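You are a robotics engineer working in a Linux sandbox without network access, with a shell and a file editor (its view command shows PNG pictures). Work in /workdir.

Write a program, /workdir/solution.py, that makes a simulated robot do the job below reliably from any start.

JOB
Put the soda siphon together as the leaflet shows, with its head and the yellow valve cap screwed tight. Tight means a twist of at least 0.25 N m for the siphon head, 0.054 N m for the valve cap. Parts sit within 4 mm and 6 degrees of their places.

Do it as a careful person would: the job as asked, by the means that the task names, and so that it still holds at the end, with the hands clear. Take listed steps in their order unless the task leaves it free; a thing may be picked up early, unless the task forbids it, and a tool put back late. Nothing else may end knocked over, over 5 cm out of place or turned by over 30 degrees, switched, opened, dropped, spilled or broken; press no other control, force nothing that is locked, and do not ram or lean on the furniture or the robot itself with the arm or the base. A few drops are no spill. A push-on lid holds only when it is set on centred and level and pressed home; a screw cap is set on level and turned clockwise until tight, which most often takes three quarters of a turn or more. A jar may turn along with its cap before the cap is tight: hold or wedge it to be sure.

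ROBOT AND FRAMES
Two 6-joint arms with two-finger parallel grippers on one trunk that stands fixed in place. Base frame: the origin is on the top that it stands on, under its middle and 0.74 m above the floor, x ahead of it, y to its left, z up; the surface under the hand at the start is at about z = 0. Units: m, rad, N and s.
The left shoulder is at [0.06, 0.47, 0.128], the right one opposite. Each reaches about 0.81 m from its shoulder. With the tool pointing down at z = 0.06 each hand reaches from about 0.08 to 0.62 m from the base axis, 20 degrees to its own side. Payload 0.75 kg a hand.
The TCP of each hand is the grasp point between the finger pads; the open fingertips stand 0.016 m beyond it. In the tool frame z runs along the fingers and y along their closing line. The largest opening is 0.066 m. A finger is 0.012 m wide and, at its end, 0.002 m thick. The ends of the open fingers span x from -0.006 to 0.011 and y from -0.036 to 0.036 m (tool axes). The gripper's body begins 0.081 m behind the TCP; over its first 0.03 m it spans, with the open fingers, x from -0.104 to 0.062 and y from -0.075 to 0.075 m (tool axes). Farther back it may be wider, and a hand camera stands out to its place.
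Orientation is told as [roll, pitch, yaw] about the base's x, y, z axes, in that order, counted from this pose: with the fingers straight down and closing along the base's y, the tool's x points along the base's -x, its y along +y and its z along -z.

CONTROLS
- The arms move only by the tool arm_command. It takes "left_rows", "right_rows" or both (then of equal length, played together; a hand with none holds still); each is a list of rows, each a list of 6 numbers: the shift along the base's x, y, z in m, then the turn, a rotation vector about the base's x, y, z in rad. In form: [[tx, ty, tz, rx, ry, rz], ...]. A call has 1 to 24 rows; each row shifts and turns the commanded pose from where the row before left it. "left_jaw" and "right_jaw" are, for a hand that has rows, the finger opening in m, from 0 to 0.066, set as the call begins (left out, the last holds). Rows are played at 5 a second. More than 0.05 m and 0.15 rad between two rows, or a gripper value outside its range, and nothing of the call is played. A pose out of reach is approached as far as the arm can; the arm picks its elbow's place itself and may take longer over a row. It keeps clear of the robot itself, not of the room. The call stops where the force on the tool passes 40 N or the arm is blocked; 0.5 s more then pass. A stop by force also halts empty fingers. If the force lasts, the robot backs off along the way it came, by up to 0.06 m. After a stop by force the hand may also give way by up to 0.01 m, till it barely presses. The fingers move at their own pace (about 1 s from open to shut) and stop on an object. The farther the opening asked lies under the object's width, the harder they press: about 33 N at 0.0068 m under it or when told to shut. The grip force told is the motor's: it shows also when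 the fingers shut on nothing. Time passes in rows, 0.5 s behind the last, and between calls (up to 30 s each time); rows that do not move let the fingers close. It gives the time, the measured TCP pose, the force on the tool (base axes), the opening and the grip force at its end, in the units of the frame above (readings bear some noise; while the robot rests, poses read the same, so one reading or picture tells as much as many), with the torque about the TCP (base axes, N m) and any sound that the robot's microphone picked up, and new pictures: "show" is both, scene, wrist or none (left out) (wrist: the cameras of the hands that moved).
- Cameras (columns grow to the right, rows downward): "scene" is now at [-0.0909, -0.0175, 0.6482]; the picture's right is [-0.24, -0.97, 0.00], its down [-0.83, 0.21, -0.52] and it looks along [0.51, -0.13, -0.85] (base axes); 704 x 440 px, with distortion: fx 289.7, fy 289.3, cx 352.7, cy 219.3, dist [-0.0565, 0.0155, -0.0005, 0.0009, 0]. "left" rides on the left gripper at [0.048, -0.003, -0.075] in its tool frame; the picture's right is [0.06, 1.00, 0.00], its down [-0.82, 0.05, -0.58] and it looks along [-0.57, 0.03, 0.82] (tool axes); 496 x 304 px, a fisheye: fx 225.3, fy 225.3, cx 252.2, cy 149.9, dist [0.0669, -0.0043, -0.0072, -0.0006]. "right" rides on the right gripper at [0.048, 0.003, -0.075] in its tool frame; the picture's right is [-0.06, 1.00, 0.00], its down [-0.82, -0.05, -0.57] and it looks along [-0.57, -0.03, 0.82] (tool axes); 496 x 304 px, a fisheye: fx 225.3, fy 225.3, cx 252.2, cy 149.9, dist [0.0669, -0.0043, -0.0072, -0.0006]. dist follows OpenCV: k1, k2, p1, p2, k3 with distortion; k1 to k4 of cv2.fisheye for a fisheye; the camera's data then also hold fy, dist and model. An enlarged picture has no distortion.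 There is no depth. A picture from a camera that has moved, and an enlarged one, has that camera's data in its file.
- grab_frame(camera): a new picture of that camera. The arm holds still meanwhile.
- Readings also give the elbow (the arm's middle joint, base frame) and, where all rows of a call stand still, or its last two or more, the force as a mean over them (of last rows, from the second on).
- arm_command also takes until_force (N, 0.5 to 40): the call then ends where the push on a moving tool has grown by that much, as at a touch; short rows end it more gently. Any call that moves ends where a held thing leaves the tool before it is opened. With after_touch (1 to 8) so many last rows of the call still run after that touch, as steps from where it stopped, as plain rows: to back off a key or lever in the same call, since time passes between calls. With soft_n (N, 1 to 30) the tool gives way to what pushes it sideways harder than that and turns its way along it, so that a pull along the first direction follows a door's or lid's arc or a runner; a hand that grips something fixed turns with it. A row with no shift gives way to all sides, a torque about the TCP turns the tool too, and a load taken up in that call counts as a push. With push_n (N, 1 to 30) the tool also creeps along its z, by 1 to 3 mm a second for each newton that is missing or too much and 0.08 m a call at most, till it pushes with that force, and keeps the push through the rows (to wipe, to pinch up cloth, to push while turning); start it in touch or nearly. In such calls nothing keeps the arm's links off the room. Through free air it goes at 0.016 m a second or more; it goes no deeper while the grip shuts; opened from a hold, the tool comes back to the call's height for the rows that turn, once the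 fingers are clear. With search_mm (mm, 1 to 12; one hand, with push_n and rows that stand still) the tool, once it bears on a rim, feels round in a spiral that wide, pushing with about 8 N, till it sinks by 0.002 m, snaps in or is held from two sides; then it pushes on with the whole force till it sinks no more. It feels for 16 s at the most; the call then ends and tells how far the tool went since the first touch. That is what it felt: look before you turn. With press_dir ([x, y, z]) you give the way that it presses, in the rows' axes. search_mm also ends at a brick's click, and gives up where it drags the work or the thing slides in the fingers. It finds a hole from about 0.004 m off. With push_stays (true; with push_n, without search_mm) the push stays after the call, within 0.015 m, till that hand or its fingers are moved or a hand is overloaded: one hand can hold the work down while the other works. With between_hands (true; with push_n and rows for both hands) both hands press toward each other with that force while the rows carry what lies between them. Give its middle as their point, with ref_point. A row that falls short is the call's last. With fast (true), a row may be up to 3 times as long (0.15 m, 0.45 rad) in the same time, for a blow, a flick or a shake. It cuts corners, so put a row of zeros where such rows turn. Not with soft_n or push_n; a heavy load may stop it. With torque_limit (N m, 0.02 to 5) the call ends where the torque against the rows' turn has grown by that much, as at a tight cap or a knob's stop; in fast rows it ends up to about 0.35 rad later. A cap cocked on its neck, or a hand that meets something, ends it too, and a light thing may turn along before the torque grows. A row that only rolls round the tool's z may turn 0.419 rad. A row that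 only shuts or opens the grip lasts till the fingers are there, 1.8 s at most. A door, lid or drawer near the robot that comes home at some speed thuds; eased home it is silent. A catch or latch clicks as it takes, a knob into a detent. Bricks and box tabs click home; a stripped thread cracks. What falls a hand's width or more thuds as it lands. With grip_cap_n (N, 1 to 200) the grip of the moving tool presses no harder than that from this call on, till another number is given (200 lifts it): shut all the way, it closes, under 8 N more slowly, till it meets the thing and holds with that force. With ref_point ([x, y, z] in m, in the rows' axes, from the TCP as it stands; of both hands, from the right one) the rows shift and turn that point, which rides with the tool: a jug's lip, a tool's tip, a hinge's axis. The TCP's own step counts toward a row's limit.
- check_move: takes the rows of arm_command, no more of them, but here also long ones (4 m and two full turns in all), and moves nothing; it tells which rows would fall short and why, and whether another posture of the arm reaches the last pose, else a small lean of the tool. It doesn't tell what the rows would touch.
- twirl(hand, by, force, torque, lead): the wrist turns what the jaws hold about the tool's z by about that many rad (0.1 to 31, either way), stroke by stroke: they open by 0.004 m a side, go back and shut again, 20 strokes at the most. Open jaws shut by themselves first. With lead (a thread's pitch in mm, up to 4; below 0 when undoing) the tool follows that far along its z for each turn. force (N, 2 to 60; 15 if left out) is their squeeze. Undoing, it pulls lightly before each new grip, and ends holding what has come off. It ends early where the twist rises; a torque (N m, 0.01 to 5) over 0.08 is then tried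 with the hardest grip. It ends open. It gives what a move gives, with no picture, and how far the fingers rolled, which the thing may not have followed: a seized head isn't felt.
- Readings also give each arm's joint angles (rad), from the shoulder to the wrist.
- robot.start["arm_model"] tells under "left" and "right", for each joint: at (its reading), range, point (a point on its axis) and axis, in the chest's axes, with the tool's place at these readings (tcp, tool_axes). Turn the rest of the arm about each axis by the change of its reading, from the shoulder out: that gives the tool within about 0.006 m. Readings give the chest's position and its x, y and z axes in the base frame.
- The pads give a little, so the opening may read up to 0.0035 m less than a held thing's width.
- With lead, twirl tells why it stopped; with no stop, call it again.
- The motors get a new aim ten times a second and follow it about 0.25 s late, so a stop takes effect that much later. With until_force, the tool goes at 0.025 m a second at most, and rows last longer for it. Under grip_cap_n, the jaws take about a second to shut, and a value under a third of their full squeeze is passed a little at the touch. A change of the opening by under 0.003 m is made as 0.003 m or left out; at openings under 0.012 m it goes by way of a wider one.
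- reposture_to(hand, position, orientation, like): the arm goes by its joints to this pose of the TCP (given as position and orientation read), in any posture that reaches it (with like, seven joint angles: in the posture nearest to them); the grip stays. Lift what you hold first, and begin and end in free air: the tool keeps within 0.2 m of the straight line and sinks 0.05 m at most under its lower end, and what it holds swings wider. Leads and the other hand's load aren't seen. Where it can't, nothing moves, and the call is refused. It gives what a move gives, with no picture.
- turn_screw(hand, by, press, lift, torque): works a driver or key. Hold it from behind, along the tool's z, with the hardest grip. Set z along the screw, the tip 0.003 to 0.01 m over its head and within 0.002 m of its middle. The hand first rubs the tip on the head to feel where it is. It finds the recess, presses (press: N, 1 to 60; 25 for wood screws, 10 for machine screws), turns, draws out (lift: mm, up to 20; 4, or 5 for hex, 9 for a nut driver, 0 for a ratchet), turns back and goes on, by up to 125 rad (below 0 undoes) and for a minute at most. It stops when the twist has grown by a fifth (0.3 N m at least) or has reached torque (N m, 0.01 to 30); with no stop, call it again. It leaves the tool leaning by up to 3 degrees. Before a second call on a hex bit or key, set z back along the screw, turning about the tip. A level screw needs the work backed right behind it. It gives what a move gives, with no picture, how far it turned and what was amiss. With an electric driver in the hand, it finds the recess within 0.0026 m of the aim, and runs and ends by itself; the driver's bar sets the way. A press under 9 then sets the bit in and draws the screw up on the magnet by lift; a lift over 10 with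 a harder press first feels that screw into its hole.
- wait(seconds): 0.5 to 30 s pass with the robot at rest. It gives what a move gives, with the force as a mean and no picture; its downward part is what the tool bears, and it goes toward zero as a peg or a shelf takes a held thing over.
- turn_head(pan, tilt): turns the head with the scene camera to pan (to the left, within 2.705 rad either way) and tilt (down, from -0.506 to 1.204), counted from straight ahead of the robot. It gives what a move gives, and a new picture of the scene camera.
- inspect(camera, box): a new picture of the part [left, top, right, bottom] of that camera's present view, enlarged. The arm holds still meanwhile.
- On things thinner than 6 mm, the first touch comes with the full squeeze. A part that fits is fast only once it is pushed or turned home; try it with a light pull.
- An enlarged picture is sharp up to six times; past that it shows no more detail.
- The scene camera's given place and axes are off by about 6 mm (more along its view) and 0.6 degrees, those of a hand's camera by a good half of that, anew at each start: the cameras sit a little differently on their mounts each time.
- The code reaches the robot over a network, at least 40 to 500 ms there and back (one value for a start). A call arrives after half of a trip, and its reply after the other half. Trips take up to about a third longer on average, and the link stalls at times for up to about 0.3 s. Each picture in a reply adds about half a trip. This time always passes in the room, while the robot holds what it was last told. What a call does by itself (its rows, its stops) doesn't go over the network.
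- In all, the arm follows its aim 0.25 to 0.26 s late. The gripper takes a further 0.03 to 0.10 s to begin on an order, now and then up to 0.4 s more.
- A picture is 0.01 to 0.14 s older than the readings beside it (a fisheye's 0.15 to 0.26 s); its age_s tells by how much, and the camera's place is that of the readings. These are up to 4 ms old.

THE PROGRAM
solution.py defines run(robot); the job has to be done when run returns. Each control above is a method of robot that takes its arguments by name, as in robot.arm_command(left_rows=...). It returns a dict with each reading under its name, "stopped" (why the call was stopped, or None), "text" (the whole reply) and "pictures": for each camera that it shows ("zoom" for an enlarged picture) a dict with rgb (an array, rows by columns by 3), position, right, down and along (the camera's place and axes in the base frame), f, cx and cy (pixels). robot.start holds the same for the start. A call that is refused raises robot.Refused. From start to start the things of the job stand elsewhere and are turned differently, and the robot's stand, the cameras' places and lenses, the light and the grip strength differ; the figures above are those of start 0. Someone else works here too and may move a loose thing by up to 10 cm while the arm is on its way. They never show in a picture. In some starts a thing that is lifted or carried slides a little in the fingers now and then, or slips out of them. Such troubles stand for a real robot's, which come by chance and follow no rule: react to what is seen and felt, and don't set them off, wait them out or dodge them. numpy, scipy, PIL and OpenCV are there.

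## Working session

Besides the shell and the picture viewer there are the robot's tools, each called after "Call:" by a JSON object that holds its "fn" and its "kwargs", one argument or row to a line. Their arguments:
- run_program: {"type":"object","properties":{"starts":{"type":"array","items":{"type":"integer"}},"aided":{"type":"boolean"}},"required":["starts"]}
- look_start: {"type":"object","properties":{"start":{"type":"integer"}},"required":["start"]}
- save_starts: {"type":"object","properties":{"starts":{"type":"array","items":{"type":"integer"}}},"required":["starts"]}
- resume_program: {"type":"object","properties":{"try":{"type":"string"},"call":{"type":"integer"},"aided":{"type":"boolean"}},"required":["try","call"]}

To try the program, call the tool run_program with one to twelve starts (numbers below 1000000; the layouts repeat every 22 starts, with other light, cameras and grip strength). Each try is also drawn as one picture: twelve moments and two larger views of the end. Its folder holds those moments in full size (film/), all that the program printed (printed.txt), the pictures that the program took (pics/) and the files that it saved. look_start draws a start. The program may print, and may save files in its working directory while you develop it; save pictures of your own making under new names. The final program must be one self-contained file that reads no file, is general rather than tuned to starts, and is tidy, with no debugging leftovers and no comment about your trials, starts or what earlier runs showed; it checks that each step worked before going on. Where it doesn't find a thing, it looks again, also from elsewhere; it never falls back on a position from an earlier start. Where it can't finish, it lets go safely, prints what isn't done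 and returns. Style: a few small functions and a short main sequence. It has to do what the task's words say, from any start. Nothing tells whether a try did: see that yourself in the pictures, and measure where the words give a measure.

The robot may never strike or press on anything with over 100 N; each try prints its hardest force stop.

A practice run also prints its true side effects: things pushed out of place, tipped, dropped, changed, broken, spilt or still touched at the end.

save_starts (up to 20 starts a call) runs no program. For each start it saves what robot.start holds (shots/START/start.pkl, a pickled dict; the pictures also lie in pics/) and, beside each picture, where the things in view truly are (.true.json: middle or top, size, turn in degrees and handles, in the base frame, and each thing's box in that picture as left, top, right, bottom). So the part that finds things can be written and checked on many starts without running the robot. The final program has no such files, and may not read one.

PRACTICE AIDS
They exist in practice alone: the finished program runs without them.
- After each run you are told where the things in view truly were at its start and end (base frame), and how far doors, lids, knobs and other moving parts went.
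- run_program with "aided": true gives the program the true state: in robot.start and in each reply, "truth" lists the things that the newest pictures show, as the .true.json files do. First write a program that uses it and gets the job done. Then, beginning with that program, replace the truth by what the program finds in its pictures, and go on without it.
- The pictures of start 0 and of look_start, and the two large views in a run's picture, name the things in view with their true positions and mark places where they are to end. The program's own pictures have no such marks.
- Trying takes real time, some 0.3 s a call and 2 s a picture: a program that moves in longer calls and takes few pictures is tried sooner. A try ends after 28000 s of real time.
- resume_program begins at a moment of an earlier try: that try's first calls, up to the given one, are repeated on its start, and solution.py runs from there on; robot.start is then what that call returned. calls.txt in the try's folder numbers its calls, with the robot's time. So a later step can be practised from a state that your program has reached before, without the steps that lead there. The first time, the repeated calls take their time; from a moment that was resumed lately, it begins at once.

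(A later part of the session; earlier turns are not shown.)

```bash
cd /workdir; cat src/d_cell.py
```

```text
# ---------------------------------------------------------------- the things of the job

def column(heights, radius):
    return [(0, 0, z, radius) for z in heights]


# What a thing is like. Lengths are in its own frame, whose origin is the middle of the face that it sits on.
#   shape, balls: its outline, and balls (mm) that cover it
#   level, sunk: the height of its origin as it stands ready, and the height under which the block hides it
#   falls: how else it may come to lie on the table, as its tilt and its roll about its own axis (degrees)
#   tint, mark: its colour, and the height and radius of the patch that shows it
#   pad, hold, width, force, tilts: the point of the tool that takes it, at what height, how wide it is there,
#       how hard it may be squeezed, and the tilts of the tool that suit
#   seat, entry, lifts: the height of its place in the siphon, how far over that it first meets the part below,
#       and the heights over that place by which it is lowered
#   pitch, torque: for a threaded part, its thread's pitch and the twist that it is tightened with
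KINDS = {
    'bottle': dict(
        shape=Shape([(0, 0), (46, 0, 'cs'), (46, 15, 'cs'), (46, 134.5, 's'), (42, 146, 's'), (35.3, 154, 's'),
                     (22, 172, 's'), (18.6, 180, 's'), (18.5, 186, 'cs'), (18.5, 209), (19, 209, 's'), (19, 220),
                     (18, 222, 'c'), (15, 222, 'c'), (13.5, 220.5, 'c'), (13.5, 170), (0, 170)]),
        balls=column((40, 80, 120), 48) + column((160,), 32) + column((190, 210), 20),
        tint=(-1, 0, 1), mark=(0.11, 0.045), pad=(0, 0, 0.006), hold=0.186, width=0.037, tilts=(-1.57, -1.65, -1.5)),
    'neck sleeve': dict(
        shape=Shape([(9.4, -48), (9.4, -50, 'c'), (11.8, -50), (12.8, -49, 'cs'), (12.8, 0), (17.5, 0, 'cs'), (17.5, 5, 'c'),
                     (10.6, 5, 'c'), (9.4, 3.8, 'c'), (9.4, -50)]),
        balls=column((-5,), 18) + column((-35,), 15), level=0.056, sunk=-0.022, falls=[(84.5, 0), (0, 0), (180, 0)],
        tint=(-0.5, 0, 1), mark=(0.005, 0.0175), pad=(0.002, 0, 0.009), hold=0.0025, width=0.035,
        tilts=(0.6, 0.5, 0.7, 0.8, 0.9), seat=0.222, entry=0.05, lifts=(0.038, 0.007)),
    'sealing ring': dict(
        shape=Shape([(4.7, 0), (4.7, -6, 'c'), (8.7, -6, 'c'), (8.7, 0), (17.5, 0, 'cs'), (17.5, 8, 'c'), (6.2, 8, 'c'),
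                     (4.7, 6.5, 'c'), (4.7, 0)]),
        balls=column((4,), 18), level=0.034, sunk=0., falls=[(0, 0), (180, 0), (90, 0)],
        tint=(1, -1, 0), mark=(0.008, 0.0175), pad=(0.005, 0, 0.012), hold=0.007, width=0.034, force=8,
        tilts=(0.5, 0.6, 0.7, 0.8), seat=0.227, entry=0.006, lifts=(0.002,)),
    'riser tube': dict(
        shape=Shape([(0, -190.5), (4, -190.5, 'cs'), (4, 0), (9, 0, 'cs'), (8.9, 13.5, 'c'), (2.5, 13.5, 'c'), (0, 13.5)]),
        balls=column(range(5, -190, -21), 10), level=0.1965, sunk=-0.1625, falls=[(88.5, 0)],
        tint=(-0.6, 0, 1), mark=(0.011, 0.009), pad=(0.002, 0, 0.009), hold=0.007, width=0.018,
        tilts=(0.9, 0.8, 0.7, 1.0, 1.1, 1.2, 1.3), seat=0.235, entry=0.1905, lifts=(0.178, 0.11, 0.04, 0.007)),
    'siphon head': dict(
        shape=Shape([(19.5, 0), (24.8, 0, 'cs'), (24.8, 29.2, 'c'), (21.5, 29.2, 'cs'), (21.5, 45, 'c'), (20.1, 52, 'o'),
                     (10.9, 60, 'c'), (4.9, 60, 's'), (4.9, 69.8), (3.9, 71, 'c'), (0, 71), (0, 42), (19.5, 42)],
                    lines=[[(x, side*y, z), (x2, side*y, z2)] for side in (1, -1)
                           for x, x2, y, z, z2 in ((22, 40, 6.9, 52.5, 49.5), (-24, -34, 5.3, 45, 44))],
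                    solids=[[*product([19], (-6.6, 6.6), (48, 52.6)), *product([57], (-6.6, 6.6), (42, 46.2))],
                            [*product((-20, -42), (-4.9, 4.9), [44]), *product((-20, -42), (-3, 3), (40, 48))]]),
        balls=column((22, 50), 25) + [(42, 0, 46, 16), (-46, 0, 36, 18)], falls=[*product([102], (70, 110, -70, -110))],
        tint=(-1, 0, 0.7), mark=(0.035, 0.025), hold=0.014, width=0.0496,
        seat=0.2055, entry=0.044, lifts=(0.036, 0.02, 0.007), pitch=0.0025, torque=0.47),
    'valve cap': dict(
        shape=Shape([(5, 14), (5, 0, 'c'), (9.85, 0, 'cs'), (9.9, 16.5, 'o'), (9.72, 17.22, 'o'), (9.21, 17.76, 'o'), (8.4, 18, 'o'),
                     (0, 18), (0, 14), (5, 14)]),
        balls=column((10,), 12), falls=[(90, 0), (180, 0)],
        tint=(0, 0.9, -1), mark=(0.012, 0.009), hold=0.008, width=0.02, force=22,
        seat=0.266, entry=0.011, lifts=(0.002,), pitch=0.00125, torque=0.15)}


class Thing(Body):
    """A thing of the job. It rests with its direction `up` on top, or rides on a parent (a hand or the bottle)."""

    level, up, falls, pad, force, tilts, pitch = 0., Z, (), (0, 0, 0.012), 200, (0.,), 0.

    def __init__(self, name):
        self.name, self.pose, self.parent, self.local, self.handled, self.fitted = name, None, None, None, False, False
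        vars(self).update(KINDS[name])

    def attach(self, parent):
        self.parent, self.local = parent, parent and parent.pose.inv() @ self.pose

    def follow(self):
        if self.parent:
            self.pose = self.parent.pose @ self.local

    def upright(self, position, up=Z):
        return Pose(self.pose.moved(turn=arc(self.pose.R @ up, Z)).R, position)

    def depth(self, up):
        """How far it reaches under its origin with that direction of its own on top."""
        return np.max(self.shape.corners @ [norm(up[:2]), -up[2]])

    def prior(self, doubt):
        """Where it is expected, and the covariance of that."""
        if self.parent and not self.fitted:
            return self.pose, self.play(0.03*doubt, 0.06*doubt, 0.1*doubt)
        play = self.play([4*MM, 4*MM, 0.3*MM], 0.01 if self.fitted else 0.004, 0.3)
        return self.upright([*self.pose.p[:2], self.level], self.up), play + spread(0, 0.3*norm(self.up[:2])*Z)

    def rests(self, fallen):
        """Twins that stand as it stood at first, or that have fallen, in every turn, with their marks over the origin."""
        for tilt, roll in self.falls if fallen else [(0, 0)]:
            for spin in SPINS[:1 if self.shape.round and not tilt % 180 else None]:
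                twin, R = copy(self), Rotation.from_euler('ZYZ', [spin, *np.radians([tilt, roll])]).as_matrix()
                twin.up, twin.sunk = R[2], -1. if fallen else KINDS[self.name].get('sunk', -1.)
                twin.level = self.depth(R[2]) if fallen else KINDS[self.name].get('level', 0.)
                yield twin.at(Pose(R, [*-self.mark[0]*R[:2, 2], twin.level]))


# ---------------------------------------------------------------- seeing and moving in the cell

WIDE, FAIR, CLOSE = 1., 0.35, 0.18
SPINS = np.radians(np.arange(0, 360, 10))
ROBOT = np.array([(0.01, 0, 0, 0.055), *((0.01 - 0.2*z, 0, z, 0.035) for z in np.arange(0.05, 0.6, 0.05)),
                  *((x, y, z, r) for y in (0.47, -0.47) for x, z, r in ((0.06, 0, 0.1), (0.06, 0.1, 0.06), (-0.05, 0, 0.06)))])
LEAFLET = [(0.25 + 0.5*z, y, z, 0.03) for y in np.arange(-0.65, -0.09, 0.05) for z in np.arange(0, 0.26, 0.05)]
TABLE_TOP = (0.2, 0, -1000, 1000)
BLOCK = [(x, y, 8, 30) for x, y in product((-20, 20), repeat=2)]
BENDS = np.sin(np.pi*np.outer(np.linspace(0, 1, 40), range(1, 6)))/np.arange(1, 6)**1.5
ROWS_PER_RAD = np.array([14, 14, 12, 10, 10, 9])


def squeeze(margin, enough, power=4):
    return np.maximum(1 - margin/enough, 0)**power


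def gaps(balls, obstacles):
    """How far each of the balls is from the nearest obstacle."""
    nearest = (cdist(balls[..., :3].reshape(-1, 3), obstacles[:, :3]) - obstacles[:, 3]).min(1)
    return nearest.reshape(balls.shape[:-1]) - balls[..., 3]


class Cell:
    """The robot and what is known of the things before it."""

    def __init__(self, robot):
        self.robot, self.things = robot, [Thing(name) for name in KINDS]
        self.bottle, self.fixed, self.dice = self.things[0], np.vstack([ROBOT, LEAFLET]), np.random.default_rng(0)
        self.left, self.right = self.arms = Arm(robot, 'left'), Arm(robot, 'right')
        self.scene = Camera(robot, 'scene', robot.turn_head(pan=0., tilt=1.15)['pictures']['scene'])

    def other(self, arm):
        return self.left if arm is self.right else self.right

    def shift_bottle(self, shift):
        self.bottle.pose = self.bottle.pose.moved(shift)
        for thing in self.things:
            thing.follow()

    def subject(self, camera, thing):
        """The thing amid all that may hide it from the camera."""
        others = [(other.parent or other, other) for other in self.things if other is not thing and other.pose]
        others += [(arm, body) for arm in self.arms for body in arm.blockers()[:2 if arm.camera is camera else None]]
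        group = None if thing.parent in self.arms and thing.parent.camera is camera else thing.parent or thing
        return thing.amid(*([body for owner, body in others if (owner is group) == mate] for mate in (False, True)))

    def observe(self, cameras, things, points, radius, doubt):
        """Looks at the points with each camera, and makes all poses agree with where the things show.

        doubt tells how far off the poses may be, as a share of the worst. Gives the pairs of view and thing seen."""
        reply, matches = self.robot.wait(seconds=0.5), []
        priors = {self.scene: (self.scene.pose, spread(0.006, 0.01)*doubt**4)}
        for arm in self.arms:
            arm.read(reply)
            priors[arm.camera] = arm.camera.pose, arm.camera_doubt()*doubt**2
        views = [view for camera in cameras if (view := camera.zoom(np.array(points), radius + 0.025*doubt))]
        for reach, thing in product((doubt, CLOSE), things):
            seen, found = [(match.view, match.body) for match in matches], []
            for view in (view for view in views if (view, thing) not in seen):
                wide = CLOSE if (view, thing.parent) in seen else reach
                lean = (0.03 + 0.06*wide)*(2 if thing.parent else 1)
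                found.append(search(view, self.subject(view.eye, thing), 0.025*wide, lean))
            for match in sorted((m for m in found if m.score > SURE), key=lambda m: -m.score*len(m.points)):
                priors.setdefault(thing, thing.prior(doubt))
                matches = merge(matches, match._replace(body=thing), priors)
            for other in set(self.things) - set(priors):
                other.follow()
        for thing in things:
            thing.attach(thing.parent)
        for arm in self.arms:
            arm.believe_camera()
        return [(match.view, match.body) for match in matches]

    def spot(self, camera, twins, screens):
        """The best match for any of the twins of a thing on the patches of its colour."""
        best, thing, (height, radius) = NO_MATCH, twins[0], twins[0].mark
        spots = camera.patches(thing.tint, thing.pose(height*Z)[2], radius)
        for spot in [spot for spot in spots if not camera.screened(spot, screens)][:10]:
            if best.score < 0.6 and (view := camera.zoom(spot - np.outer([-1, 0, 1], max(height - 0.04, 0)*Z), radius + 0.045)):
                trials = [(score, twin, pose) for twin in twins
                          for score, pose in scatter(view, twin.at(twin.pose.moved(spot*[1, 1, 0])), 0.035, 0, 2, 4)]
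                leaders = {tuple(twin.up.round(2)): (twin, pose) for _, twin, pose in sorted(trials, key=lambda trial: trial[0])}
                for twin, pose in leaders.values():
                    ray = pose(height*Z) - camera.pose.p
                    pose = pose.moved(ray*(twin.level - pose.p[2])/ray[2])
                    if not camera.screened(pose(height*Z), screens):
                        best = better(best, search(view, twin.at(pose), 0.015, 0.08))
        return best

    def locate(self, camera, thing):
        """Looks for a thing as it stood at first and, where it may have fallen, lying; gives whether it was found."""
        screens = np.vstack([ROBOT[ROBOT[:, 2] < 0.38], *self.balls_of_things([thing])])*[1, 1, 1, 0.6]
        subject = self.subject(camera, thing)
        best = self.spot(camera, [*subject.rests(False)], screens)
        if thing.falls and (thing.handled or best.score < SURE):
            best = better(best, self.spot(camera, [*subject.rests(True)], screens))
        if best.score > SURE:
            thing.pose, thing.up, thing.level, thing.sunk = best.body.pose, best.body.up, best.body.level, best.body.sunk
            for _ in range(3):
                adjust([best._replace(body=thing)], {thing: thing.prior(WIDE)})
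            if thing.sunk > -1:
                self.fixed = np.vstack([self.fixed, placed(Pose(p=thing.pose.p*[1, 1, 0]), BLOCK)])
        return best.score > SURE

    def balls_of_things(self, ignore):
        return [placed(thing.pose, thing.balls) for thing in self.things if thing.pose and thing not in ignore]

    def obstacles(self, arm, ignore=(), with_other=True):
        other = self.other(arm)
        balls = self.balls_of_things([arm.load, other.load, *ignore]) + [other.balls(other.joints[None])[0]]*with_other
        return np.vstack([TABLE_TOP, self.fixed, *balls])

    def strain(self, arm, postures, obstacles):
        """How near each posture comes to obstacles, to the joints' limits and to a straight elbow or wrist."""
        room = np.c_[postures - arm.offset - LIMITS[0], LIMITS[1] - postures + arm.offset, postures[:, [2, 4]] - 0.2]
        return 3*squeeze(gaps(arm.balls(postures), obstacles), 0.04).sum(1) + 3*squeeze(room, 0.2).sum(1)

    def awkward(self, arm, pose, obstacles):
        """How ill a tool pose is suited for fine work."""
        q = arm.solve(pose)
        beyond, swing = norm(arm.frames(q)[-1].p - pose.p), 0.02*q[3]**2 + 0.05*(q[3] - arm.q[3])**2
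        return self.strain(arm, q[None], obstacles)[0] + 4*squeeze(q[2], 1, 2) + 3*squeeze(q[4], 0.6, 2) + swing + 500*beyond

    def route(self, arm, end, obstacles):
        """Joint angles on a way to these: the straight one, bent by ever finer trials till it keeps clear."""
        straight, mean, size = np.linspace(arm.joints, end, len(BENDS)), np.zeros((5, 6)), np.full((5, 6), 0.6)
        for count in [400] + [100]*24:
            bends = self.dice.normal(mean, size, (count, 5, 6))
            bends[0] = mean
            routes = straight + BENDS @ bends
            strains = self.strain(arm, routes.reshape(-1, 6), obstacles).reshape(count, -1)
            costs = ((strains + 0.03)*norm(np.gradient(routes, axis=1)*ROWS_PER_RAD)).sum(1)
            best = bends[np.argsort(costs)[:10]]
            mean, size = best.mean(0), 0.6*size + 0.4*best.std(0)
        return routes[costs.argmin()]

    def travel(self, arm, goal):
        obstacles = self.obstacles(arm)
        route = self.route(arm, arm.solve(goal), obstacles)
        room = gaps(arm.balls(route), obstacles).min(1)
        if room.min() < min(room[0], room[-1], 0.012) - 0.004:
            raise Setback(f'the {arm.side} arm finds no clear way')
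        way = np.cumsum(norm(np.diff(route, axis=0, prepend=route[:1])*ROWS_PER_RAD))
        arm.follow(np.transpose([np.interp(eased(way[-1])*way[-1], way, angles) for angles in route.T]))
        if norm(arm.pose.p - goal.p) > 0.02:
            raise Setback(f'the {arm.side} arm does not reach its place')

    def park(self, arm):
        goal = Pose(tool_axes(0, -0.1), [0.27, 0.45, 0.27] if arm is self.left else [0.22, -0.45, 0.33])
        if norm(arm.pose.p - goal.p) > 0.03:
            self.travel(arm, goal)
```

```bash
cd /workdir; cat src/e_job.py
```

```text
# ---------------------------------------------------------------- taking and placing

LEANS = -0.7, 0.95  # how far the tool can be tilted either way at the table


def grip_pose(part, spin, tilt):
    """The tool's pose in the part's frame."""
    axes = tool_axes(spin, tilt)
    return Pose(axes, part.hold*Z - axes @ part.pad)


def backed(pose, distance):
    return pose.moved(distance*(0.2*Z - pose.z))


def seat_of(part, below):
    """Where a part's origin belongs, on the axis of a thing below it."""
    return below.pose((part.seat - below.level)*Z)


def rise(part):
    return part.pose.p[2] - part.seat


def placing(cell, arm, part, below, grip, obstacles):
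    """The best way round to hold a part over its seat: its cost, and the part's pose on the seat."""
    options = []
    for seat in (Pose(rotation(spin*Z), seat_of(part, below)) for spin in SPINS):
        cost = sum(cell.awkward(arm, seat.moved(lift*Z) @ grip, obstacles) for lift in (0.01, part.entry + 0.015))
        options.append((cost + 2*abs(arm.solve(seat @ grip)[5] + STROKE)*bool(part.pitch), seat))
    return min(options, key=lambda option: option[0])


def choose_grip(cell, arms, part, tilts, below=None):
    """The arm and the grip that suit best both for taking a part and for setting it on its seat."""
    options = []
    for arm, (rank, tilt) in product(arms, enumerate(tilts)):
        obstacles = cell.obstacles(arm, [part], with_other=part is cell.bottle)
        later = placing(cell, arm, part, below, grip_pose(part, 0, tilt), obstacles)[0] if below else 0
        for spin in SPINS:
            pose = part.pose @ grip_pose(part, spin, tilt)
            pose = pose.moved(max(0.0015 - pose(FINGER*MM)[:, 2].min(), 0)*Z)
            askew = 200*pose.R[2, 1]**2 + (0 if part.shape.round or tilt else 32*np.sin(spin)**4 + 2*np.sin(spin)**2)
            cost = sum(cell.awkward(arm, p, obstacles) for p in (pose, backed(pose, 0.06), pose.moved(0.03*Z)))
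            options.append((cost + later + askew + 0.1*rank, arm, part.pose.inv() @ pose))
    return min(options, key=lambda option: option[0])[1:]


def look_at(cell, arm, part, doubt):
    points = part.pose(np.outer([part.hold, part.shape.height - 0.015], Z))
    if not cell.observe([arm.camera], [part], points, min(part.shape.radius + 0.014, 0.033), doubt):
        if doubt == WIDE:
            raise Setback(f'the {part.name} is not where it was seen')
        look_at(cell, arm, part, WIDE)


def grasp(cell, arm, part, grip):
    """Closes in on a part under the hand's camera and takes hold of it."""
    arm.jaws(min(OPEN, part.width + 0.026))
    cell.travel(arm, backed(part.pose @ grip, 0.065 if part.pose.p[2] < 0.25 else 0.028))
    for back, doubt, step in ((0.025, WIDE, 7*MM), (0., FAIR, 3*MM), (0., CLOSE, 3*MM)):
        look_at(cell, arm, part, doubt)
        if arm.glide(backed(part.pose @ grip, back), step=step, give=6*MM + step) > 0.01:
            raise Setback(f'the hand does not get to the {part.name}')
    clamp(arm, part)


def clamp(arm, part):
    arm.jaws(0., grip_cap_n=part.force)
    if abs(arm.width + 0.0015 - part.width) > 0.005:
        raise Setback(f'the fingers missed the {part.name}')


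def let_go(arm, part, distance):
    arm.jaws(min(OPEN, part.width + 0.018))
    arm.load, part.squash = None, np.eye(3)
    arm.move(backed(arm.pose, distance))


def fetch(cell, arms, part, tilts, below=None):
    """Lifts a part from where it is; gives the arm that has it."""
    if part.parent in arms:
        return part.parent
    arm, grip = choose_grip(cell, arms, part, tilts, below)
    depth = part.entry - rise(part) if part.parent else part.sunk + part.depth(Z)
    cell.park(cell.other(arm))
    grasp(cell, arm, part, grip)
    part.attach(arm)
    if part.name == 'sealing ring':
        part.squash = np.eye(3) - (1 - (arm.width + 0.0004)/0.035)*np.outer(part.local.R[1], part.local.R[1])
    arm.load, part.sunk, part.handled = part, -1., True
    if arm.glide(arm.pose.moved((max(depth, 0) + 0.015)*Z), step=5*MM, give=0.015) > 0.007:
        raise Setback(f'the {part.name} does not come up')
    look_at(cell, arm, part, FAIR)
    return arm


def put_down(cell, arm):
    """Lowers the part in the hand onto a free place of the table, as upright as the hand allows, till it touches."""
    part, obstacles, options = arm.load, cell.obstacles(arm), []
    tilt = np.clip(np.arctan2(-part.local.z[0], -part.local.z[2]), *LEANS)
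    for x, y, spin in product((0.1, 0.17, 0.24, 0.31), (-0.3, -0.2, -0.1, 0., 0.1, 0.2, 0.33), SPINS[::2]):
        R = tool_axes(spin, tilt) @ part.local.R
        pose = Pose(R, [x, y, part.depth(R[2])]) @ part.local.inv()
        far = 100*max(norm((pose.p - cell.right.shoulder)[:2]) - 0.45, 0)*bool(part.pitch)
        options.append((cell.awkward(arm, pose, obstacles) + cell.awkward(arm, pose.moved(0.06*Z), obstacles) + far, pose))
    pose = min(options, key=lambda option: option[0])[1]
    cell.travel(arm, pose.moved(0.06*Z))
    arm.glide(pose.moved(-0.006*Z), step=4*MM, give=6*MM)
    part.attach(None)
    let_go(arm, part, 0.05)
    part.pose = None


def watch(cell, arm, hand, tilt):
    """Sets an arm's camera to look at the bottle's neck from the side, clear of the other hand at that pose."""
    other = cell.other(arm)
    obstacles = np.vstack([cell.obstacles(arm), other.balls(other.solve(hand)[None])[0]])
    poses = [Pose(tool_axes(spin, tilt), cell.bottle.pose.p + 0.28*Z) for spin in SPINS]
    poses = [pose.moved(-0.12*unit(pose.z*[1, 1, 0])) for pose in poses]
    arm.jaws(OPEN)
    cell.travel(arm, min(poses, key=lambda pose: cell.awkward(arm, pose, obstacles) + 0.3*abs(pose.z @ hand.z - 0.5)))
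    if not cell.observe([arm.camera], [cell.bottle], cell.bottle.pose([0.2*Z]), 0.05, WIDE):
        raise Setback('the bottle is not where it was seen')


def line_up(cell, arm, part, below, lift, doubt):
    """Looks from all sides; gives the tool's pose, and the point to steer, for the part at lift over its seat."""
    cameras, things = [arm.camera, cell.other(arm).camera, cell.scene], [*dict.fromkeys([cell.bottle, below, part])]
    mouth = seat_of(part, below) + (part.entry - part.depth(Z))*Z
    seen = cell.observe(cameras, things, [mouth - 0.015*Z, mouth + 0.025*Z], 0.035, doubt)
    together = any((view, part) in seen and thing is not part for view, thing in seen)
    if not together and rise(part) > part.entry:
        if doubt == WIDE:
            raise Setback(f'no camera shows the {part.name} over the {below.name}')
        return line_up(cell, arm, part, below, lift, WIDE)
    goal = part.upright(seat_of(part, below if part.entry - lift < 0.03 else cell.bottle) + lift*Z)
    return goal @ part.local.inv(), part.local(-min(part.entry, lift)*Z)


def set_on(cell, arm, part, below):
    """Carries the held part to the bottle and lowers it into its place, watched by the other hand's camera."""
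    grip = part.local.inv()
    seat = placing(cell, arm, part, below, grip, cell.obstacles(arm, [part], False))[1]
    cell.travel(arm, seat.moved((part.entry + (0.016 if part.pitch else 0.03))*Z) @ grip)
    watch(cell, cell.other(arm), seat @ grip, -1.9 if part.pitch else 0.7)
    look_at(cell, arm, part, FAIR)
    arm.move(line_up(cell, arm, part, below, part.entry + 0.012, WIDE)[0])
    arm.glide(*line_up(cell, arm, part, below, part.entry + 0.006, FAIR))
    for lift in part.lifts:
        step = (3 if part.entry - lift < 0.02 or part.pitch else 6)*MM
        arm.glide(*line_up(cell, arm, part, below, lift, CLOSE), step=step, give=3*MM + step)
    line_up(cell, arm, part, below, lift, CLOSE)
    if rise(part) > lift + (0.007 if part.pitch else 0.0025):
        raise Setback(f'the {part.name} does not go down into its place')


def expect_seated(cell, part, below):
    part.pose, part.up, part.squash = part.upright(seat_of(part, below)), Z, np.eye(3)
    part.attach(cell.bottle)


def shows_on_bottle(cell, part, below):
    cameras = [cell.left.camera, cell.right.camera, cell.scene]
    seen = cell.observe(cameras, [*dict.fromkeys([cell.bottle, below, part])], part.pose([0*Z]), 0.04, WIDE)
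    return any(thing is part for _, thing in seen) and rise(part) > -0.0026


def is_seated(cell, part):
    error = part.pose - part.upright(seat_of(part, cell.bottle))
    say('seated', error[:3]*1e3, error[3:])
    return norm(error[:3]*[1, 1, 1.4]) < 0.0036 and norm(error[3:]) < 0.08


def stack(cell, part, below):
    arm = fetch(cell, cell.arms, part, part.tilts, below)
    set_on(cell, arm, part, below)
    expect_seated(cell, part, below)
    let_go(arm, part, 0.04)


# ---------------------------------------------------------------- screwing

STROKE = 2.8


def hold_bottle(cell):
    grasp(cell, cell.left, cell.bottle, choose_grip(cell, [cell.left], cell.bottle, cell.bottle.tilts)[1])


def make_room(cell, part):
    """If need be, carries the bottle to the nearest free place where the right hand can take the part or,
    once it has the part, can work on the bottle's top."""
    bottle, arm = cell.bottle, cell.left
    shifts = np.array(sorted(product(*[np.linspace(-0.2, 0.2, 81)]*2, [0]), key=norm))
    places = bottle.pose.p + shifts
    fault = norm((places - cell.right.shoulder)[:, :2]) - 0.435 if part.parent else 0.125 - norm((places - part.pose.p)[:, :2])
    if fault[0] > 0:
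        loose = np.vstack([cell.fixed, *cell.balls_of_things([t for t in cell.things if t is bottle or t.parent])])
        room = [gaps(np.c_[places - back*shifts + 0.03*Z, 0*fault + 0.046], loose) for back in (0, 0.5)]
        shift = shifts[np.argmin(1.*(fault > -0.012) + (places[:, 0] < 0.125) + (room[0] < 0.02) + 3*(np.minimum(*room) < 0))]
        cell.park(cell.right)
        hold_bottle(cell)
        start = arm.pose
        arm.glide(start.moved(0.01*Z), give=0.03)
        arm.glide(start.moved(0.01*Z + shift), step=5*MM, give=0.03)
        arm.glide(start.moved(shift - 0.001*Z))
        cell.shift_bottle(shift)
        let_go(arm, bottle, 0.06)


def wind_back(arm, part):
    """Lets go of a threaded part, turns the hand back as far as it can, over a lever if there is one, and grips anew."""
    start = Pose(rotation(arc(arm.pose.z, -Z)) @ arm.pose.R, part.pose.p + (part.hold + part.pad[2])*Z)
    angles = np.linspace(arm.q[5] + STROKE, -1, 70)
    angle = next(a for a in angles if part.shape.round or abs(part.pose.R[:, 0] @ start.R @ rotation(-a*Z) @ Y) < 0.5)
    goal = start @ Pose(rotation(-angle*Z))
    arm.jaws(min(OPEN, part.width + 0.018))
    if not part.shape.round:
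        arm.move(start.moved(0.052*Z), 0.012)
    arm.roll(-angle, 0.125)
    if not part.shape.round:
        arm.move(goal.moved(0.008*Z), 0.012)
    arm.glide(goal)
    clamp(arm, part)


def twist(arm):
    return arm.reply[arm.side + '_wrist_torque'][2]


def pull_tight(arm, part):
    """Goes on turning in small steps; gives whether the twist came up to the part's torque."""
    twists = [0, 0, 0]
    while len(twists) < 27 and arm.aim[5] < STROKE + 0.15 and np.mean(twists[-3:]) < part.torque:
        arm.drive([arm.aim + np.r_[np.zeros(5), 0.007 + 0.04*part.torque]]*2)
        twists.append(twist(arm))
    say(f'pull q6 {arm.q[5]:.3f}', twists)
    return np.mean(twists[-3:]) >= part.torque


def stroke(arm, part):
    """Turns a threaded part as far as the wrist goes; gives whether it got tight."""
    while (angle := min(STROKE - arm.aim[5], 1.9)) > 0.01:
        free = arm.roll(angle, 0.08, part.pitch*angle/(2*np.pi), torque_limit=0.03 + 0.3*part.torque)
        say(f'roll q6 {arm.q[5]:.3f} lag {arm.aim[5]-arm.q[5]:.3f} T {twist(arm)}', free)
        if (not free or twist(arm) > 0.11 + 0.3*part.torque) and pull_tight(arm, part):
            return True
    return False


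def tighten(cell, arm, part, below):
    for count in range(10):
        if count or norm(arc(arm.pose.z, -Z)) > 0.06:
            wind_back(arm, part)
        angle, height, held = arm.q[5], rise(part), arm.pose.inv() @ part.pose
        tight = stroke(arm, part)
        height = 0 if tight else max(height - part.pitch*(arm.q[5] - angle)/(2*np.pi), 0)
        cell.shift_bottle((arm.pose(held.p) - seat_of(part, below))*[1, 1, 0])
        part.pose = part.at(arm.pose @ held).upright(seat_of(part, below) + height*Z)
        part.attach(cell.bottle)
        tell(cell, part)
        if tight:
            return
    raise Setback(f'the {part.name} does not get tight')


def screw(cell, part, below):
    arm = cell.right
    if part.parent is cell.bottle:
        cell.park(cell.left)
        grasp(cell, arm, part, choose_grip(cell, [arm], part, part.tilts)[1])
    else:
        make_room(cell, part)
        fetch(cell, [arm], part, part.tilts, below)
        make_room(cell, part)
        set_on(cell, arm, part, below)
        arm.load, part.up = None, Z
        part.attach(cell.bottle)
    hold_bottle(cell)
    checkpoint(cell, 'held')
    tighten(cell, arm, part, below)
    let_go(arm, part, 0.02 if part.shape.round else 0.055)
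    let_go(cell.left, cell.bottle, 0.07)


# ---------------------------------------------------------------- finding things, and getting over setbacks

def attempt(action, *arguments):
    """Does something; gives whether it went through."""
    try:
        action(*arguments)
        return True
    except Setback as setback:
        say('SETBACK', setback)
        print(f'Setback: {setback}.')
        return False


def get_ready(cell):
    for arm in cell.arms:
        arm.move(Pose(DOWN, arm.pose.p - 0.03*X + 0.03*np.sign(arm.shoulder[1])*Y), 0.02)
        cell.park(arm)
        arm.calibrate()


def back_off(cell):
    """Gets both hands clear of everything; a part that is still held stays in the hand."""
    reply = cell.robot.wait(seconds=2)
    for arm in cell.right, cell.left:
        arm.read(reply)
        if (part := arm.load) and arm.width < 0.006:
            arm.load = None
            expect_seated(cell, part, cell.bottle)
        if arm.load:
            arm.glide(arm.pose.moved(np.clip(part.seat + part.entry + 0.012 - part.pose.p[2], 0, part.entry + 0.012)*Z), step=6*MM)
        elif gaps(np.r_[arm.pose.p, 0][None], cell.obstacles(arm))[0] < 0.03:
            arm.jaws(OPEN)
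            arm.move(backed(arm.pose, 0.04))
    for arm in cell.arms:
        cell.park(arm)
        arm.offset = np.zeros(6)


def clear_hands(cell):
    back_off(cell)
    for arm in cell.arms:
        if arm.load:
            put_down(cell, arm)
            cell.park(arm)


def seek(cell, thing):
    for arm, spin in product(cell.arms, (0, 1.5, -1.5)):
        if not arm.load:
            cell.travel(arm, Pose(tool_axes(spin, 0), [0.15, 0.55*arm.shoulder[1], 0.3]))
            found = cell.locate(arm.camera, thing)
            cell.park(arm)
            if found:
                return
    raise Setback(f'the {thing.name} is nowhere to be seen')


def find(cell, thing, needed):
    """Finds a thing on the table with the scene camera or, if it is needed now, also with the hands' cameras."""
    if not (thing.pose and cell.observe([cell.scene], [thing], thing.pose([thing.mark[0]*Z]), 2*thing.mark[1], WIDE)):
        if not cell.locate(cell.scene, thing) and needed:
            seek(cell, thing)
    cell.shift_bottle(0)


def survey(cell, part, below):
    """Starts over: frees the hands, unless the part is still well held, and finds everything anew."""
    slid = part.parent in cell.arms and not attempt(look_at, cell, part.parent, part, FAIR)
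    (clear_hands if slid else back_off)(cell)
    find(cell, cell.bottle, True)
    if part.parent is cell.bottle:
        expect_seated(cell, part, below)
        watch(cell, cell.left, cell.right.pose, -1.9)
        if not shows_on_bottle(cell, part, below):
            part.pose = part.parent = None
        cell.park(cell.left)
    for thing in sorted(cell.things[1:], key=lambda thing: -thing.level - thing.shape.height):
        if not thing.parent:
            find(cell, thing, thing is part)


def fit_part(cell, part, below, afresh):
    if afresh or not (cell.bottle.pose and part.pose):
        survey(cell, part, below)
    if (lean := np.arccos(part.up[2])) > max(part.tilts) - LEANS[0]:
        put_down(cell, fetch(cell, cell.arms, part, (lean + LEANS[0], LEANS[1] - lean)))
        raise Setback(f'the {part.name} had to be turned up')
    if part.pitch:
        screw(cell, part, below)
    elif not (part.parent is cell.bottle and is_seated(cell, part)):
        stack(cell, part, below)
    if not (shows_on_bottle(cell, part, below) and is_seated(cell, part)):
        raise Setback(f'the {part.name} is not seen in its place')
    part.pose, part.level, part.fitted = part.upright([*part.pose.p[:2], part.seat]), part.seat, True
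    part.attach(cell.bottle)


def run(robot):
    cell = restore(robot, STATE) if STATE else Cell(robot)
    bottle, sleeve, ring, tube, head, cap = cell.things
    if not STATE:
        any(attempt(get_ready, cell) for _ in range(2))
    for part, below in ((sleeve, bottle), (ring, sleeve), (tube, ring), (head, bottle), (cap, head))[STEPS]:
        checkpoint(cell, part.name)
        if not any(attempt(fit_part, cell, part, below, number > 0) for number in range(8)):
            print('Not fitted:', ', '.join(thing.name for thing in cell.things[1:] if not thing.fitted))
            break
    any(attempt(clear_hands, cell) for _ in range(2))
```

```bash
cd /workdir; cat src/debug.py; cat src/t1.py; cat build.sh; cat dev/dry.py; cat dev/ed.py; nproc; ls /tmp/rp
```

```text
# ================================================================ DEBUG
import pickle, time, os, traceback
np.set_printoptions(precision=2, suppress=True, linewidth=200)
CASES = []
LOG, DBG = [], dict(n=0, truth={}, t=0, f=open('log.txt', 'w', buffering=1))
NAMES = {'bottle': 'siphon bottle'}
T0 = time.time()
def say(*a): print(f"[{DBG['n']:3d} {DBG['t']:4.0f}s {time.time()-T0:4.0f}w {time.process_time():3.0f}c]", *a, file=DBG['f'])
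class Rec:
    def __init__(s, robot):
        s.robot, s.start, s.Refused = robot, robot.start, robot.Refused; s.note(robot.start)
    def note(s, r):
        for t in r.get('truth') or []: DBG['truth'][t['name']] = dict(t, n=DBG['n'])
        DBG['t'] = r.get('time', DBG['t'])
    def __getattr__(s, name):
        if name.startswith('__'): raise AttributeError(name)
        def f(**k):
            DBG['n'] += 1
            r = getattr(s.robot, name)(**k); s.note(r)
            LOG.append((name, k, {a: b for a, b in r.items() if a != 'pictures'}))
            extra = [l[:230] for l in r['text'].split('\n') if l and not l.startswith(('left_', 'right_', 'chest', 'head pan', 'time', 'truth')) and 'joints allow' not in l and 'stops so far' not in l]
            if name not in ('inspect', 'turn_head', 'grab_frame') and (extra or r['stopped']): say('   !!', name, r['stopped'], extra)
            return r
        return f
    def __reduce__(s): return (str, ('robot',))
def tru(thing):
    t = DBG['truth'].get(NAMES.get(thing.name, thing.name))
    return t and f"true {np.array(t['centre'])*1e3} z{t['foot_top_z']} tilt {t['tilt']} yaw {t['yaw']} @{t['n']}"
def est(thing):
    z = thing.shape.corners[:, 1]
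    return f"{thing.name} est {np.round(thing.pose([0, 0, (z.min()+z.max())/2])*1e3, 1)} tilt {np.degrees(arc(Z, thing.pose.z))[:2]}"
def draw(view, body, name, text):
    im = (255*(view.rgb/255.)**0.7).astype(np.uint8)[..., ::-1].copy()
    m = view.match(body, 2)
    for p, e, c in zip(view.project(body.pose(m.points)), misfit(m), m.weights) if m.body else ():
        cv2.circle(im, tuple(int(v) for v in np.round(p*16)), 16, (0, 255, 0) if abs(e) < 1.2 and c > .2 else (255, 0, 255), -1, cv2.LINE_AA, 4)
    cv2.putText(im, text, (3, 16), 0, 0.55, (0, 255, 255), 2)
    cv2.imwrite(name, im, [cv2.IMWRITE_JPEG_QUALITY, 85])
_search = search
def search(view, body, doubt, lean):
    DBG['deep'] = DBG.get('deep', 0) + 1
    try: M = _search(view, body, doubt, lean)
    finally: DBG['deep'] -= 1
    hits, m = M.score, M if M.body else None
    name = getattr(body, 'name', 'fingers').split()[-1]
    d = norm(m.body.pose(m.points.mean(0)) - body.pose(m.points.mean(0)))*1e3 if m and len(m.points) else -1
    if m: DBG.setdefault('seen', []).append(f"{view.eye.name[0]}.{name[:3]} {hits*100:.0f}/{m and len(m.points) or 0} d{d:.1f}")
    if m: draw(view, m.body, f"o{DBG['n']:03d}_{view.eye.name}_{name}.jpg", f"{DBG['n']} {view.eye.name} {name} {hits:.2f}")
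    return M
_merge = merge
def merge(matches, match, priors):
    r = _merge(matches, match, priors)
    if len(r) == len(matches): DBG['seen'].append(f'ODDS {match.view.eye.name[0]}.{match.body.name.split()[-1]}')
    return r
def mid(thing):
    if thing.name == 'bottle': return thing.pose([0, 0, .111])*1e3
    z = thing.shape.corners[:, 1]; return thing.pose([0, 0, (z.min()+z.max())/2])*1e3
_observe = Cell.observe
def observe(self, cameras, things, *a, **k):
    DBG['seen'] = []; r = _observe(self, cameras, things, *a, **k); s = ''
    for t in things[-1:]:
        T = DBG['truth'].get(NAMES.get(t.name, t.name)); B = DBG['truth'].get('siphon bottle')
        if t is self.bottle and len(things) > 1: continue
        s += f" | {np.round(mid(t) - (self.bottle.pose.p*1e3 if self.bottle.pose else 0), 1)} tilt {np.degrees(arc(Z, t.pose.z))[:2].round(1)}"
        if T and B: s += f" true {np.array(T['centre'])*1e3 - np.array(B['centre'])*[1e3, 1e3, 0]} {T['tilt']} y{T['yaw']}"
    say('  see', ', '.join(DBG['seen']), s, *[f'off{np.degrees(a.offset).round(1)}' for a in self.arms if a.camera is cameras[0]])
    return r
Cell.observe = observe
_locate = Cell.locate
def locate(self, camera, thing):
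    DBG['seen'] = []; r = _locate(self, camera, thing); T = DBG['truth'].get(NAMES.get(thing.name, thing.name))
    say('  locate', ', '.join(DBG['seen']), r and (mid(thing).round(0), round(np.degrees(np.arctan2(thing.pose.R[1, 0], thing.pose.R[0, 0])) - 90)), T and (np.array(T['centre'])*1e3, T['yaw']))
    return r
Cell.locate = locate
_follow, _glide = Arm.follow, Arm.glide
def follow(self, path):
    start = self.pose
    try: _follow(self, path)
    finally:
        goal = self.frames(path[-1])[-1]; e = self.pose - goal
        say(f"{self.side} move by {((goal.p-start.p)*1e3).round(0)} to {(goal.p*1e3).round(0)} err {(e[:3]*1e3).round(1)} {np.degrees(e[3:]).round(1)} q {self.q} w {self.width}")
_drive = Arm.drive
def drive(self, aims):
    _drive(self, aims); DBG.setdefault('trace', []).append((self.pose, 0))
Arm.drive = drive
def glide(self, goal, point=np.zeros(3), *a, **k):
    DBG['trace'] = []; start = self.pose(point); ok = _glide(self, goal, point, *a, **k)
    e = np.array([p(point) - goal(point) for p, _ in DBG['trace']]).reshape(-1, 3)*1e3; al = unit(goal(point) - start)
    side = norm(e - np.outer(e @ al, al))
    say(f"{self.side} glide by {((goal(point)-start)*1e3).round(1)} err {((self.pose(point)-goal(point))*1e3).round(1)} {np.degrees((self.pose-goal)[3:]).round(1)} left {' '.join(f'{v:.0f}' for v in -e @ al)} side {' '.join(f'{v:.1f}' for v in side)} F {self.reply[self.side+'_force']} w {self.width}")
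    return ok
Arm.follow, Arm.glide = follow, glide
_jaws = Arm.jaws
def jaws(self, opening, **k):
    _jaws(self, opening, **k); say(self.side, 'jaws', opening, k, '->', self.width, self.reply[self.side + '_gripper_force'])
Arm.jaws = jaws
def checkpoint(cell, name):
    say('==== checkpoint', name, 'call', DBG['n'])
    P = lambda p: p and (p.R.tolist(), p.p.tolist()); N = lambda o: o and getattr(o, 'name', None) or o and o.side
    S = dict(n=DBG['n'], scene=P(cell.scene.pose), arms=[dict(offset=a.offset.tolist(), aim=a.aim.tolist(), mount=P(a.mount), load=N(a.load)) for a in cell.arms],
             things=[dict(pose=P(t.pose), local=P(t.local), parent=N(t.parent), sunk=t.sunk, squash=t.squash.tolist(), level=t.level, fitted=t.fitted) for t in cell.things])
    open(f'cp_{DBG["n"]}_{name.split()[-1]}.txt', 'w').write(repr(S))
def restore(robot, S):
    robot.start = dict(robot.wait(seconds=.5), pictures={c: robot.grab_frame(camera=c)['pictures'][c] for c in ('left', 'right')})
    cell = Cell(robot); P = lambda p: p and Pose(*p); cell.scene.pose = P(S['scene'])
    N = {None: None, 'left': cell.left, 'right': cell.right, **{t.name: t for t in cell.things}}
    for t, s in zip(cell.things, S['things']): t.pose, t.local, t.parent, t.sunk, t.squash = P(s['pose']), P(s['local']), N[s['parent']], s['sunk'], np.array(s['squash']); t.level, t.fitted = s['level'], s['fitted']
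    for a, s in zip(cell.arms, S['arms']):
        a.offset, a.aim, a.mount, a.load = np.array(s['offset']), np.array(s['aim']), P(s['mount']), N[s['load']]; a.read(robot.start)
    DBG['n'] += S['n']
    return cell
_run = run
def run(robot):
    pickle.dump(dict(robot.start), open('start.pkl', 'wb'))
    try: _run(Rec(robot))
    except Exception: say(traceback.format_exc()); print(traceback.format_exc()[-600:])
    finally:
        pickle.dump(LOG, open('log.pkl', 'wb'))


STATE, STEPS = None, slice(0, 5)
def tell(cell, part):
    R = cell.right; T = {t['name']: t for t in cell.robot.grab_frame(camera='scene').get('truth') or []}; b = T.get('siphon bottle'); T = T.get(part.name)
    say(f"q6 {R.q[5]:.3f} lag {R.aim[5]-R.q[5]:.3f} T {R.reply['right_wrist_torque'][2]} LT {R.reply['left_wrist_torque'][2]} Fz {R.reply['right_force'][2]} z {part.pose.p[2]*1e3:.1f} w {R.width}", T and (T['foot_top_z'], T['yaw'], T['tilt']) or '', b and b['yaw'])
#!/bin/bash
# build.sh main-part [debug...] -> solution.py
cd /workdir; cat src/a_geom.py src/b_vision.py src/c_arm.py src/d_cell.py "$@" > solution.py; python3 -m py_compile solution.py && wc -l solution.py
"""Kinematic dry run of the job on saved starts: reports the least clearances of all moves."""
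import sys, json, glob, pickle, inspect, numpy as np
from multiprocessing import Pool
SRC=''.join(open(f'/workdir/src/{n}.py').read() for n in ('a_geom','b_vision','c_arm','d_cell','e_job'))
def box(a,b,c,n=5):
    g=np.stack(np.meshgrid(*[np.linspace(*s,max(2,int(abs(s[1]-s[0])/12)+1)) for s in (a,b,c)]),-1).reshape(-1,3); return g
def STACK():
    f=sys._getframe(1); r=[]
    while f: r.append(f.f_code.co_name); f=f.f_back
    return r
def dry(k, verbose=False, tweak=None):
    G=dict(STATE=None,STEPS=slice(0,5),say=lambda *a:None,tell=lambda *a:None,checkpoint=lambda *a:None)
    exec(SRC,G); g=type('g',(),{}); [setattr(g,a,staticmethod(b) if callable(b) and not isinstance(b,type) else b) for a,b in G.items() if not a.startswith('__')]
    Pose,Arm,Cell,Z=g.Pose,g.Arm,g.Cell,g.Z
    start=pickle.load(open(f'/workdir/shots/{k}/start.pkl','rb'))
    T={}
    for f in glob.glob(f'/workdir/shots/{k}/pics/*.true.json'):
        t=json.load(open(f)); t=t['things'] if isinstance(t,dict) else t; T.update({x['name']:x for x in t})
    T['bottle']=T['siphon bottle']; T.setdefault('drying block',dict(T['sealing ring']))
    class R:
        def turn_head(s,**k): return start
        def wait(s,**k): return start
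    R.start=start
    S=dict(cell=None,res={},t=0,strokes=0)
    G['lead']=lambda q,w: np.zeros(6)
    HAND=np.vstack([box((-22,22),(-75,75),(-72,-108)),box((-28,28),(-28,28),(-81,-230)),box((-104,-40),(-23,23),(-81,-125)),box((35,62),(-9,9),(-70,-100))])*1e-3
    F=g.FINGER.astype(float); F=np.vstack([F[i]+(F[j]-F[i])*s for i in range(len(F)) for j in range(i) for s in (0,.25,.5,.75,1)])*1e-3
    def pts(arm):
        fr=arm.frames(arm.q); f=F+[0,arm.width/2,0]
        P=[fr[5](np.vstack([HAND,f,f*[1,-1,1]])), fr[2](box((-28,28),(-28,28),(0,-300))*1e-3), fr[0](g.rotation(arm.q[1]*g.Y).dot(box((-25,45),(-45,45),(50,320)).T).T*1e-3)]
        return np.vstack(P)
    def frame(n): t=T[n]; return Pose(g.rotation(np.radians(t['yaw'])*Z),[*t['centre'][:2],0])
    def sdbox(p,h): d=np.abs(p)-h; return g.norm(np.maximum(d,0))+np.minimum(d.max(1),0)
    from scipy.spatial import cKDTree
    def record(arm):
        cell=S['cell']; fs=[f for f in STACK()[2:14]]
        lab=[f for f in fs if f not in ('send','drive','follow','move','glide','<genexpr>','attempt','run','dry','fit_part','<module>','mapstar','worker','_bootstrap','_launch','__init__','job','<listcomp>','<lambda>')][:3]
        part=S.get('part'); P=pts(arm); out={}
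        if arm.load and 'travel' in lab:
            c=arm.load.shape.corners; P=np.vstack([P,arm.load.pose(np.vstack([np.c_[c[:,0]*np.cos(a),c[:,0]*np.sin(a),c[:,1]] for a in np.arange(0,6.2,.8)]))])
        trav='travel' in lab
        if trav or 'get_ready' in lab: out['table']=P[:,2].min()
        else: out['table']=P[:len(HAND),2].min()
        B=sdbox(frame('drying block').inv()(P if trav else P[:len(HAND)]),[.105,.04,.034]); out['block']=B.min()
        L=frame('leaflet').inv()(P); out['leaflet']=np.maximum(np.maximum(np.abs(L[:,0])-.21,L[:,2]-.265),(np.abs(L[:,1])-.096*(1-L[:,2]/.265))*.94).min()
        out['mast']=(g.norm(P[:,None]-g.ROBOT[:12,:3])-g.ROBOT[:12,3]).min()
        out['arm']=cKDTree(pts(cell.other(arm))).query(P)[0].min()
        for t in cell.things:
            if t.pose and t is not arm.load:
                own=(t is part or t.parent and (part is None or True) and not trav or t is cell.bottle and not trav)
                Q=P[:len(HAND)] if own and not trav else P
                b=g.placed(t.pose,np.array(t.balls)); out[t.name.split()[-1]]=(g.norm(Q[:,None]-b[:,:3])-b[:,3]).min()
        out['limit']=(np.minimum(arm.q-g.LIMITS[0],g.LIMITS[1]-arm.q).min()-.02)*.3
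        for n,v in out.items():
            key=(part and part.name.split()[-1],arm.side[0],'<'.join(lab),n)
            S['res'][key]=min(S['res'].get(key,9),v)
    def send(self,aims,**o):
        for a in aims:
            if np.abs(a-self.q).max()>1e-9 or self.side+'_jaw' in o:
                self.q=self.aim=np.array(a,float); self.camera.pose=self.frames(self.q)[-1]@self.mount
                if self.load: self.load.follow()
                record(self)
            S['t']+=.2
        if self.side+'_jaw' in o:
            w=o[self.side+'_jaw']; self.width=w or S['w']
        self.reply={'stopped':None,self.side+'_wrist_torque':[0,0,0]}; return True
    Arm.send=send; Arm.calibrate=lambda s:None
    def glide(self,goal,*a,**k):
        self.follow(self.line(self.joints,goal,.02)); return g.norm(self.pose.p-goal.p)
    Arm.glide=glide
    _clamp=G['clamp']
    def clamp(arm,part,*a): S['w']=part.width-.001; _clamp(arm,part,*a)
    G['clamp']=clamp
    def stroke(arm,part):
        arm.roll(G['STROKE']-arm.aim[5],.3); S['strokes']+=1; return S['strokes']%3==0
    G['stroke']=stroke
    Cell.observe=lambda s,c,things,*a,**k:[(0,t) for t in things]
    def locate(self,cam,thing,*a):
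        t=T[thing.name]; thing.pose=Pose(g.rotation(np.radians(t['yaw']+90)*Z),[*t['centre'][:2],thing.level])
        if thing.sunk>-1: self.fixed=np.vstack([self.fixed,g.placed(Pose(p=thing.pose.p*[1,1,0]),g.BLOCK)])
        return True
    Cell.locate=locate
    _init=Cell.__init__
    def init(s,r): S['cell']=s; _init(s,r)
    Cell.__init__=init
    _fit=G['fit_part']
    def fit_part(cell,part,*a): S['part']=part; _fit(cell,part,*a)
    G['fit_part']=fit_part
    msgs=[]; G['print']=lambda *a: msgs.append(' '.join(map(str,a)))
    if tweak: tweak(G,T,S)
    import time; t0=time.process_time(); _route=Cell.route
    def route(*a):
        t=time.process_time(); r=_route(*a); S['c']=S.get('c',0)+time.process_time()-t; return r
    Cell.route=route
    G['run'](R())
    b=S['cell'].bottle.pose.p[:2]-T['bottle']['centre'][:2]
    s=f"{k}: t{S['t']:.0f} cpu {time.process_time()-t0:.0f} route {S['c']:.0f} bottle moved {np.round(b*1e3)} {msgs}"
    for key,v in S['res'].items():
        if v<LIM and not (key[3]=='limit' and v>0): s+=f"\n      {key[0]} {key[1]} {key[2]} {key[3]} {v*1e3:.0f}"
    return s
LIM=float(sys.argv[1])*1e-3 if len(sys.argv)>1 and __name__=='__main__' else .01
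if __name__=='__main__':
    ks=[int(a) for a in sys.argv[2:]] or list(range(22))
    with Pool(2) as p:
        for s in p.imap(dry,ks): print(s,flush=True)
def sub(f,a,b,c=1):
    s=open(f).read(); assert a in s,(f,a); open(f,'w').write(s.replace(a,b) if c==0 else s.replace(a,b,c))
def between(f,a,b,new):
    s=open(f).read(); i=s.index(a); j=s.index(b,i) if b else len(s); open(f,'w').write(s[:i]+new+s[j:])
A,B,C,D,J,G='src/a_geom.py','src/b_vision.py','src/c_arm.py','src/d_cell.py','src/e_job.py','src/debug.py'
2
a.py
cases.pkl
cp_15_sleeve.txt
cp_33_sleeve.txt
f0.jpg
f1.jpg
f2.jpg
f3.jpg
fall.py
log.pkl
log.txt
o006_left_fingers.jpg
o008_left_fingers.jpg
o013_right_fingers.jpg
o015_right_fingers.jpg
o017_scene_bottle.jpg
o019_scene_tube.jpg
o020_scene_tube.jpg
o022_scene_tube.jpg
o024_scene_head.jpg
o025_scene_head.jpg
o026_scene_head.jpg
o027_scene_head.jpg
o029_scene_sleeve.jpg
o031_scene_ring.jpg
o033_scene_cap.jpg
o038_left_sleeve.jpg
o041_left_sleeve.jpg
o043_left_sleeve.jpg
o055_left_sleeve.jpg
start.pkl
```

```bash
cd /workdir; export OMP_NUM_THREADS=1 OPENBLAS_NUM_THREADS=1; timeout 560 python3 dev/dry.py 10 4 13 14 20 21 7 2>&1 | cut -c1-220 | head -120
```

```text
4: t424 cpu 92 route 68 bottle moved [  0. -20.] []
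13: t477 cpu 137 route 103 bottle moved [0. 0.] ['Setback: the right arm does not reach its place.', 'Setback: the right arm does not reach its place.', 'Setback: the right arm does not reach its place.', 'Setback: the r
      tube r travel<set_on<stack limit -92
      tube r back_off<survey limit -98
      tube r travel<park<back_off limit -97
      tube r back_off<clear_hands limit -98
14: t370 cpu 81 route 58 bottle moved [0. 0.] []
      sleeve r back_off<survey limit -7
      sleeve r travel<park<back_off limit -5
      head r grasp<fetch<screw bottle 4
      head r jaws<clamp<clamp bottle 4
      head r fetch<screw bottle 4
      head r travel<set_on<screw bottle 5
20: t372 cpu 85 route 62 bottle moved [0. 0.] []
      head r grasp<fetch<screw bottle 7
      head r jaws<clamp<clamp bottle 7
      head r fetch<screw bottle 8
      head r travel<set_on<screw bottle 8
21: t407 cpu 87 route 63 bottle moved [ -5. -55.] []
7: t392 cpu 88 route 64 bottle moved [  5. -30.] []
```

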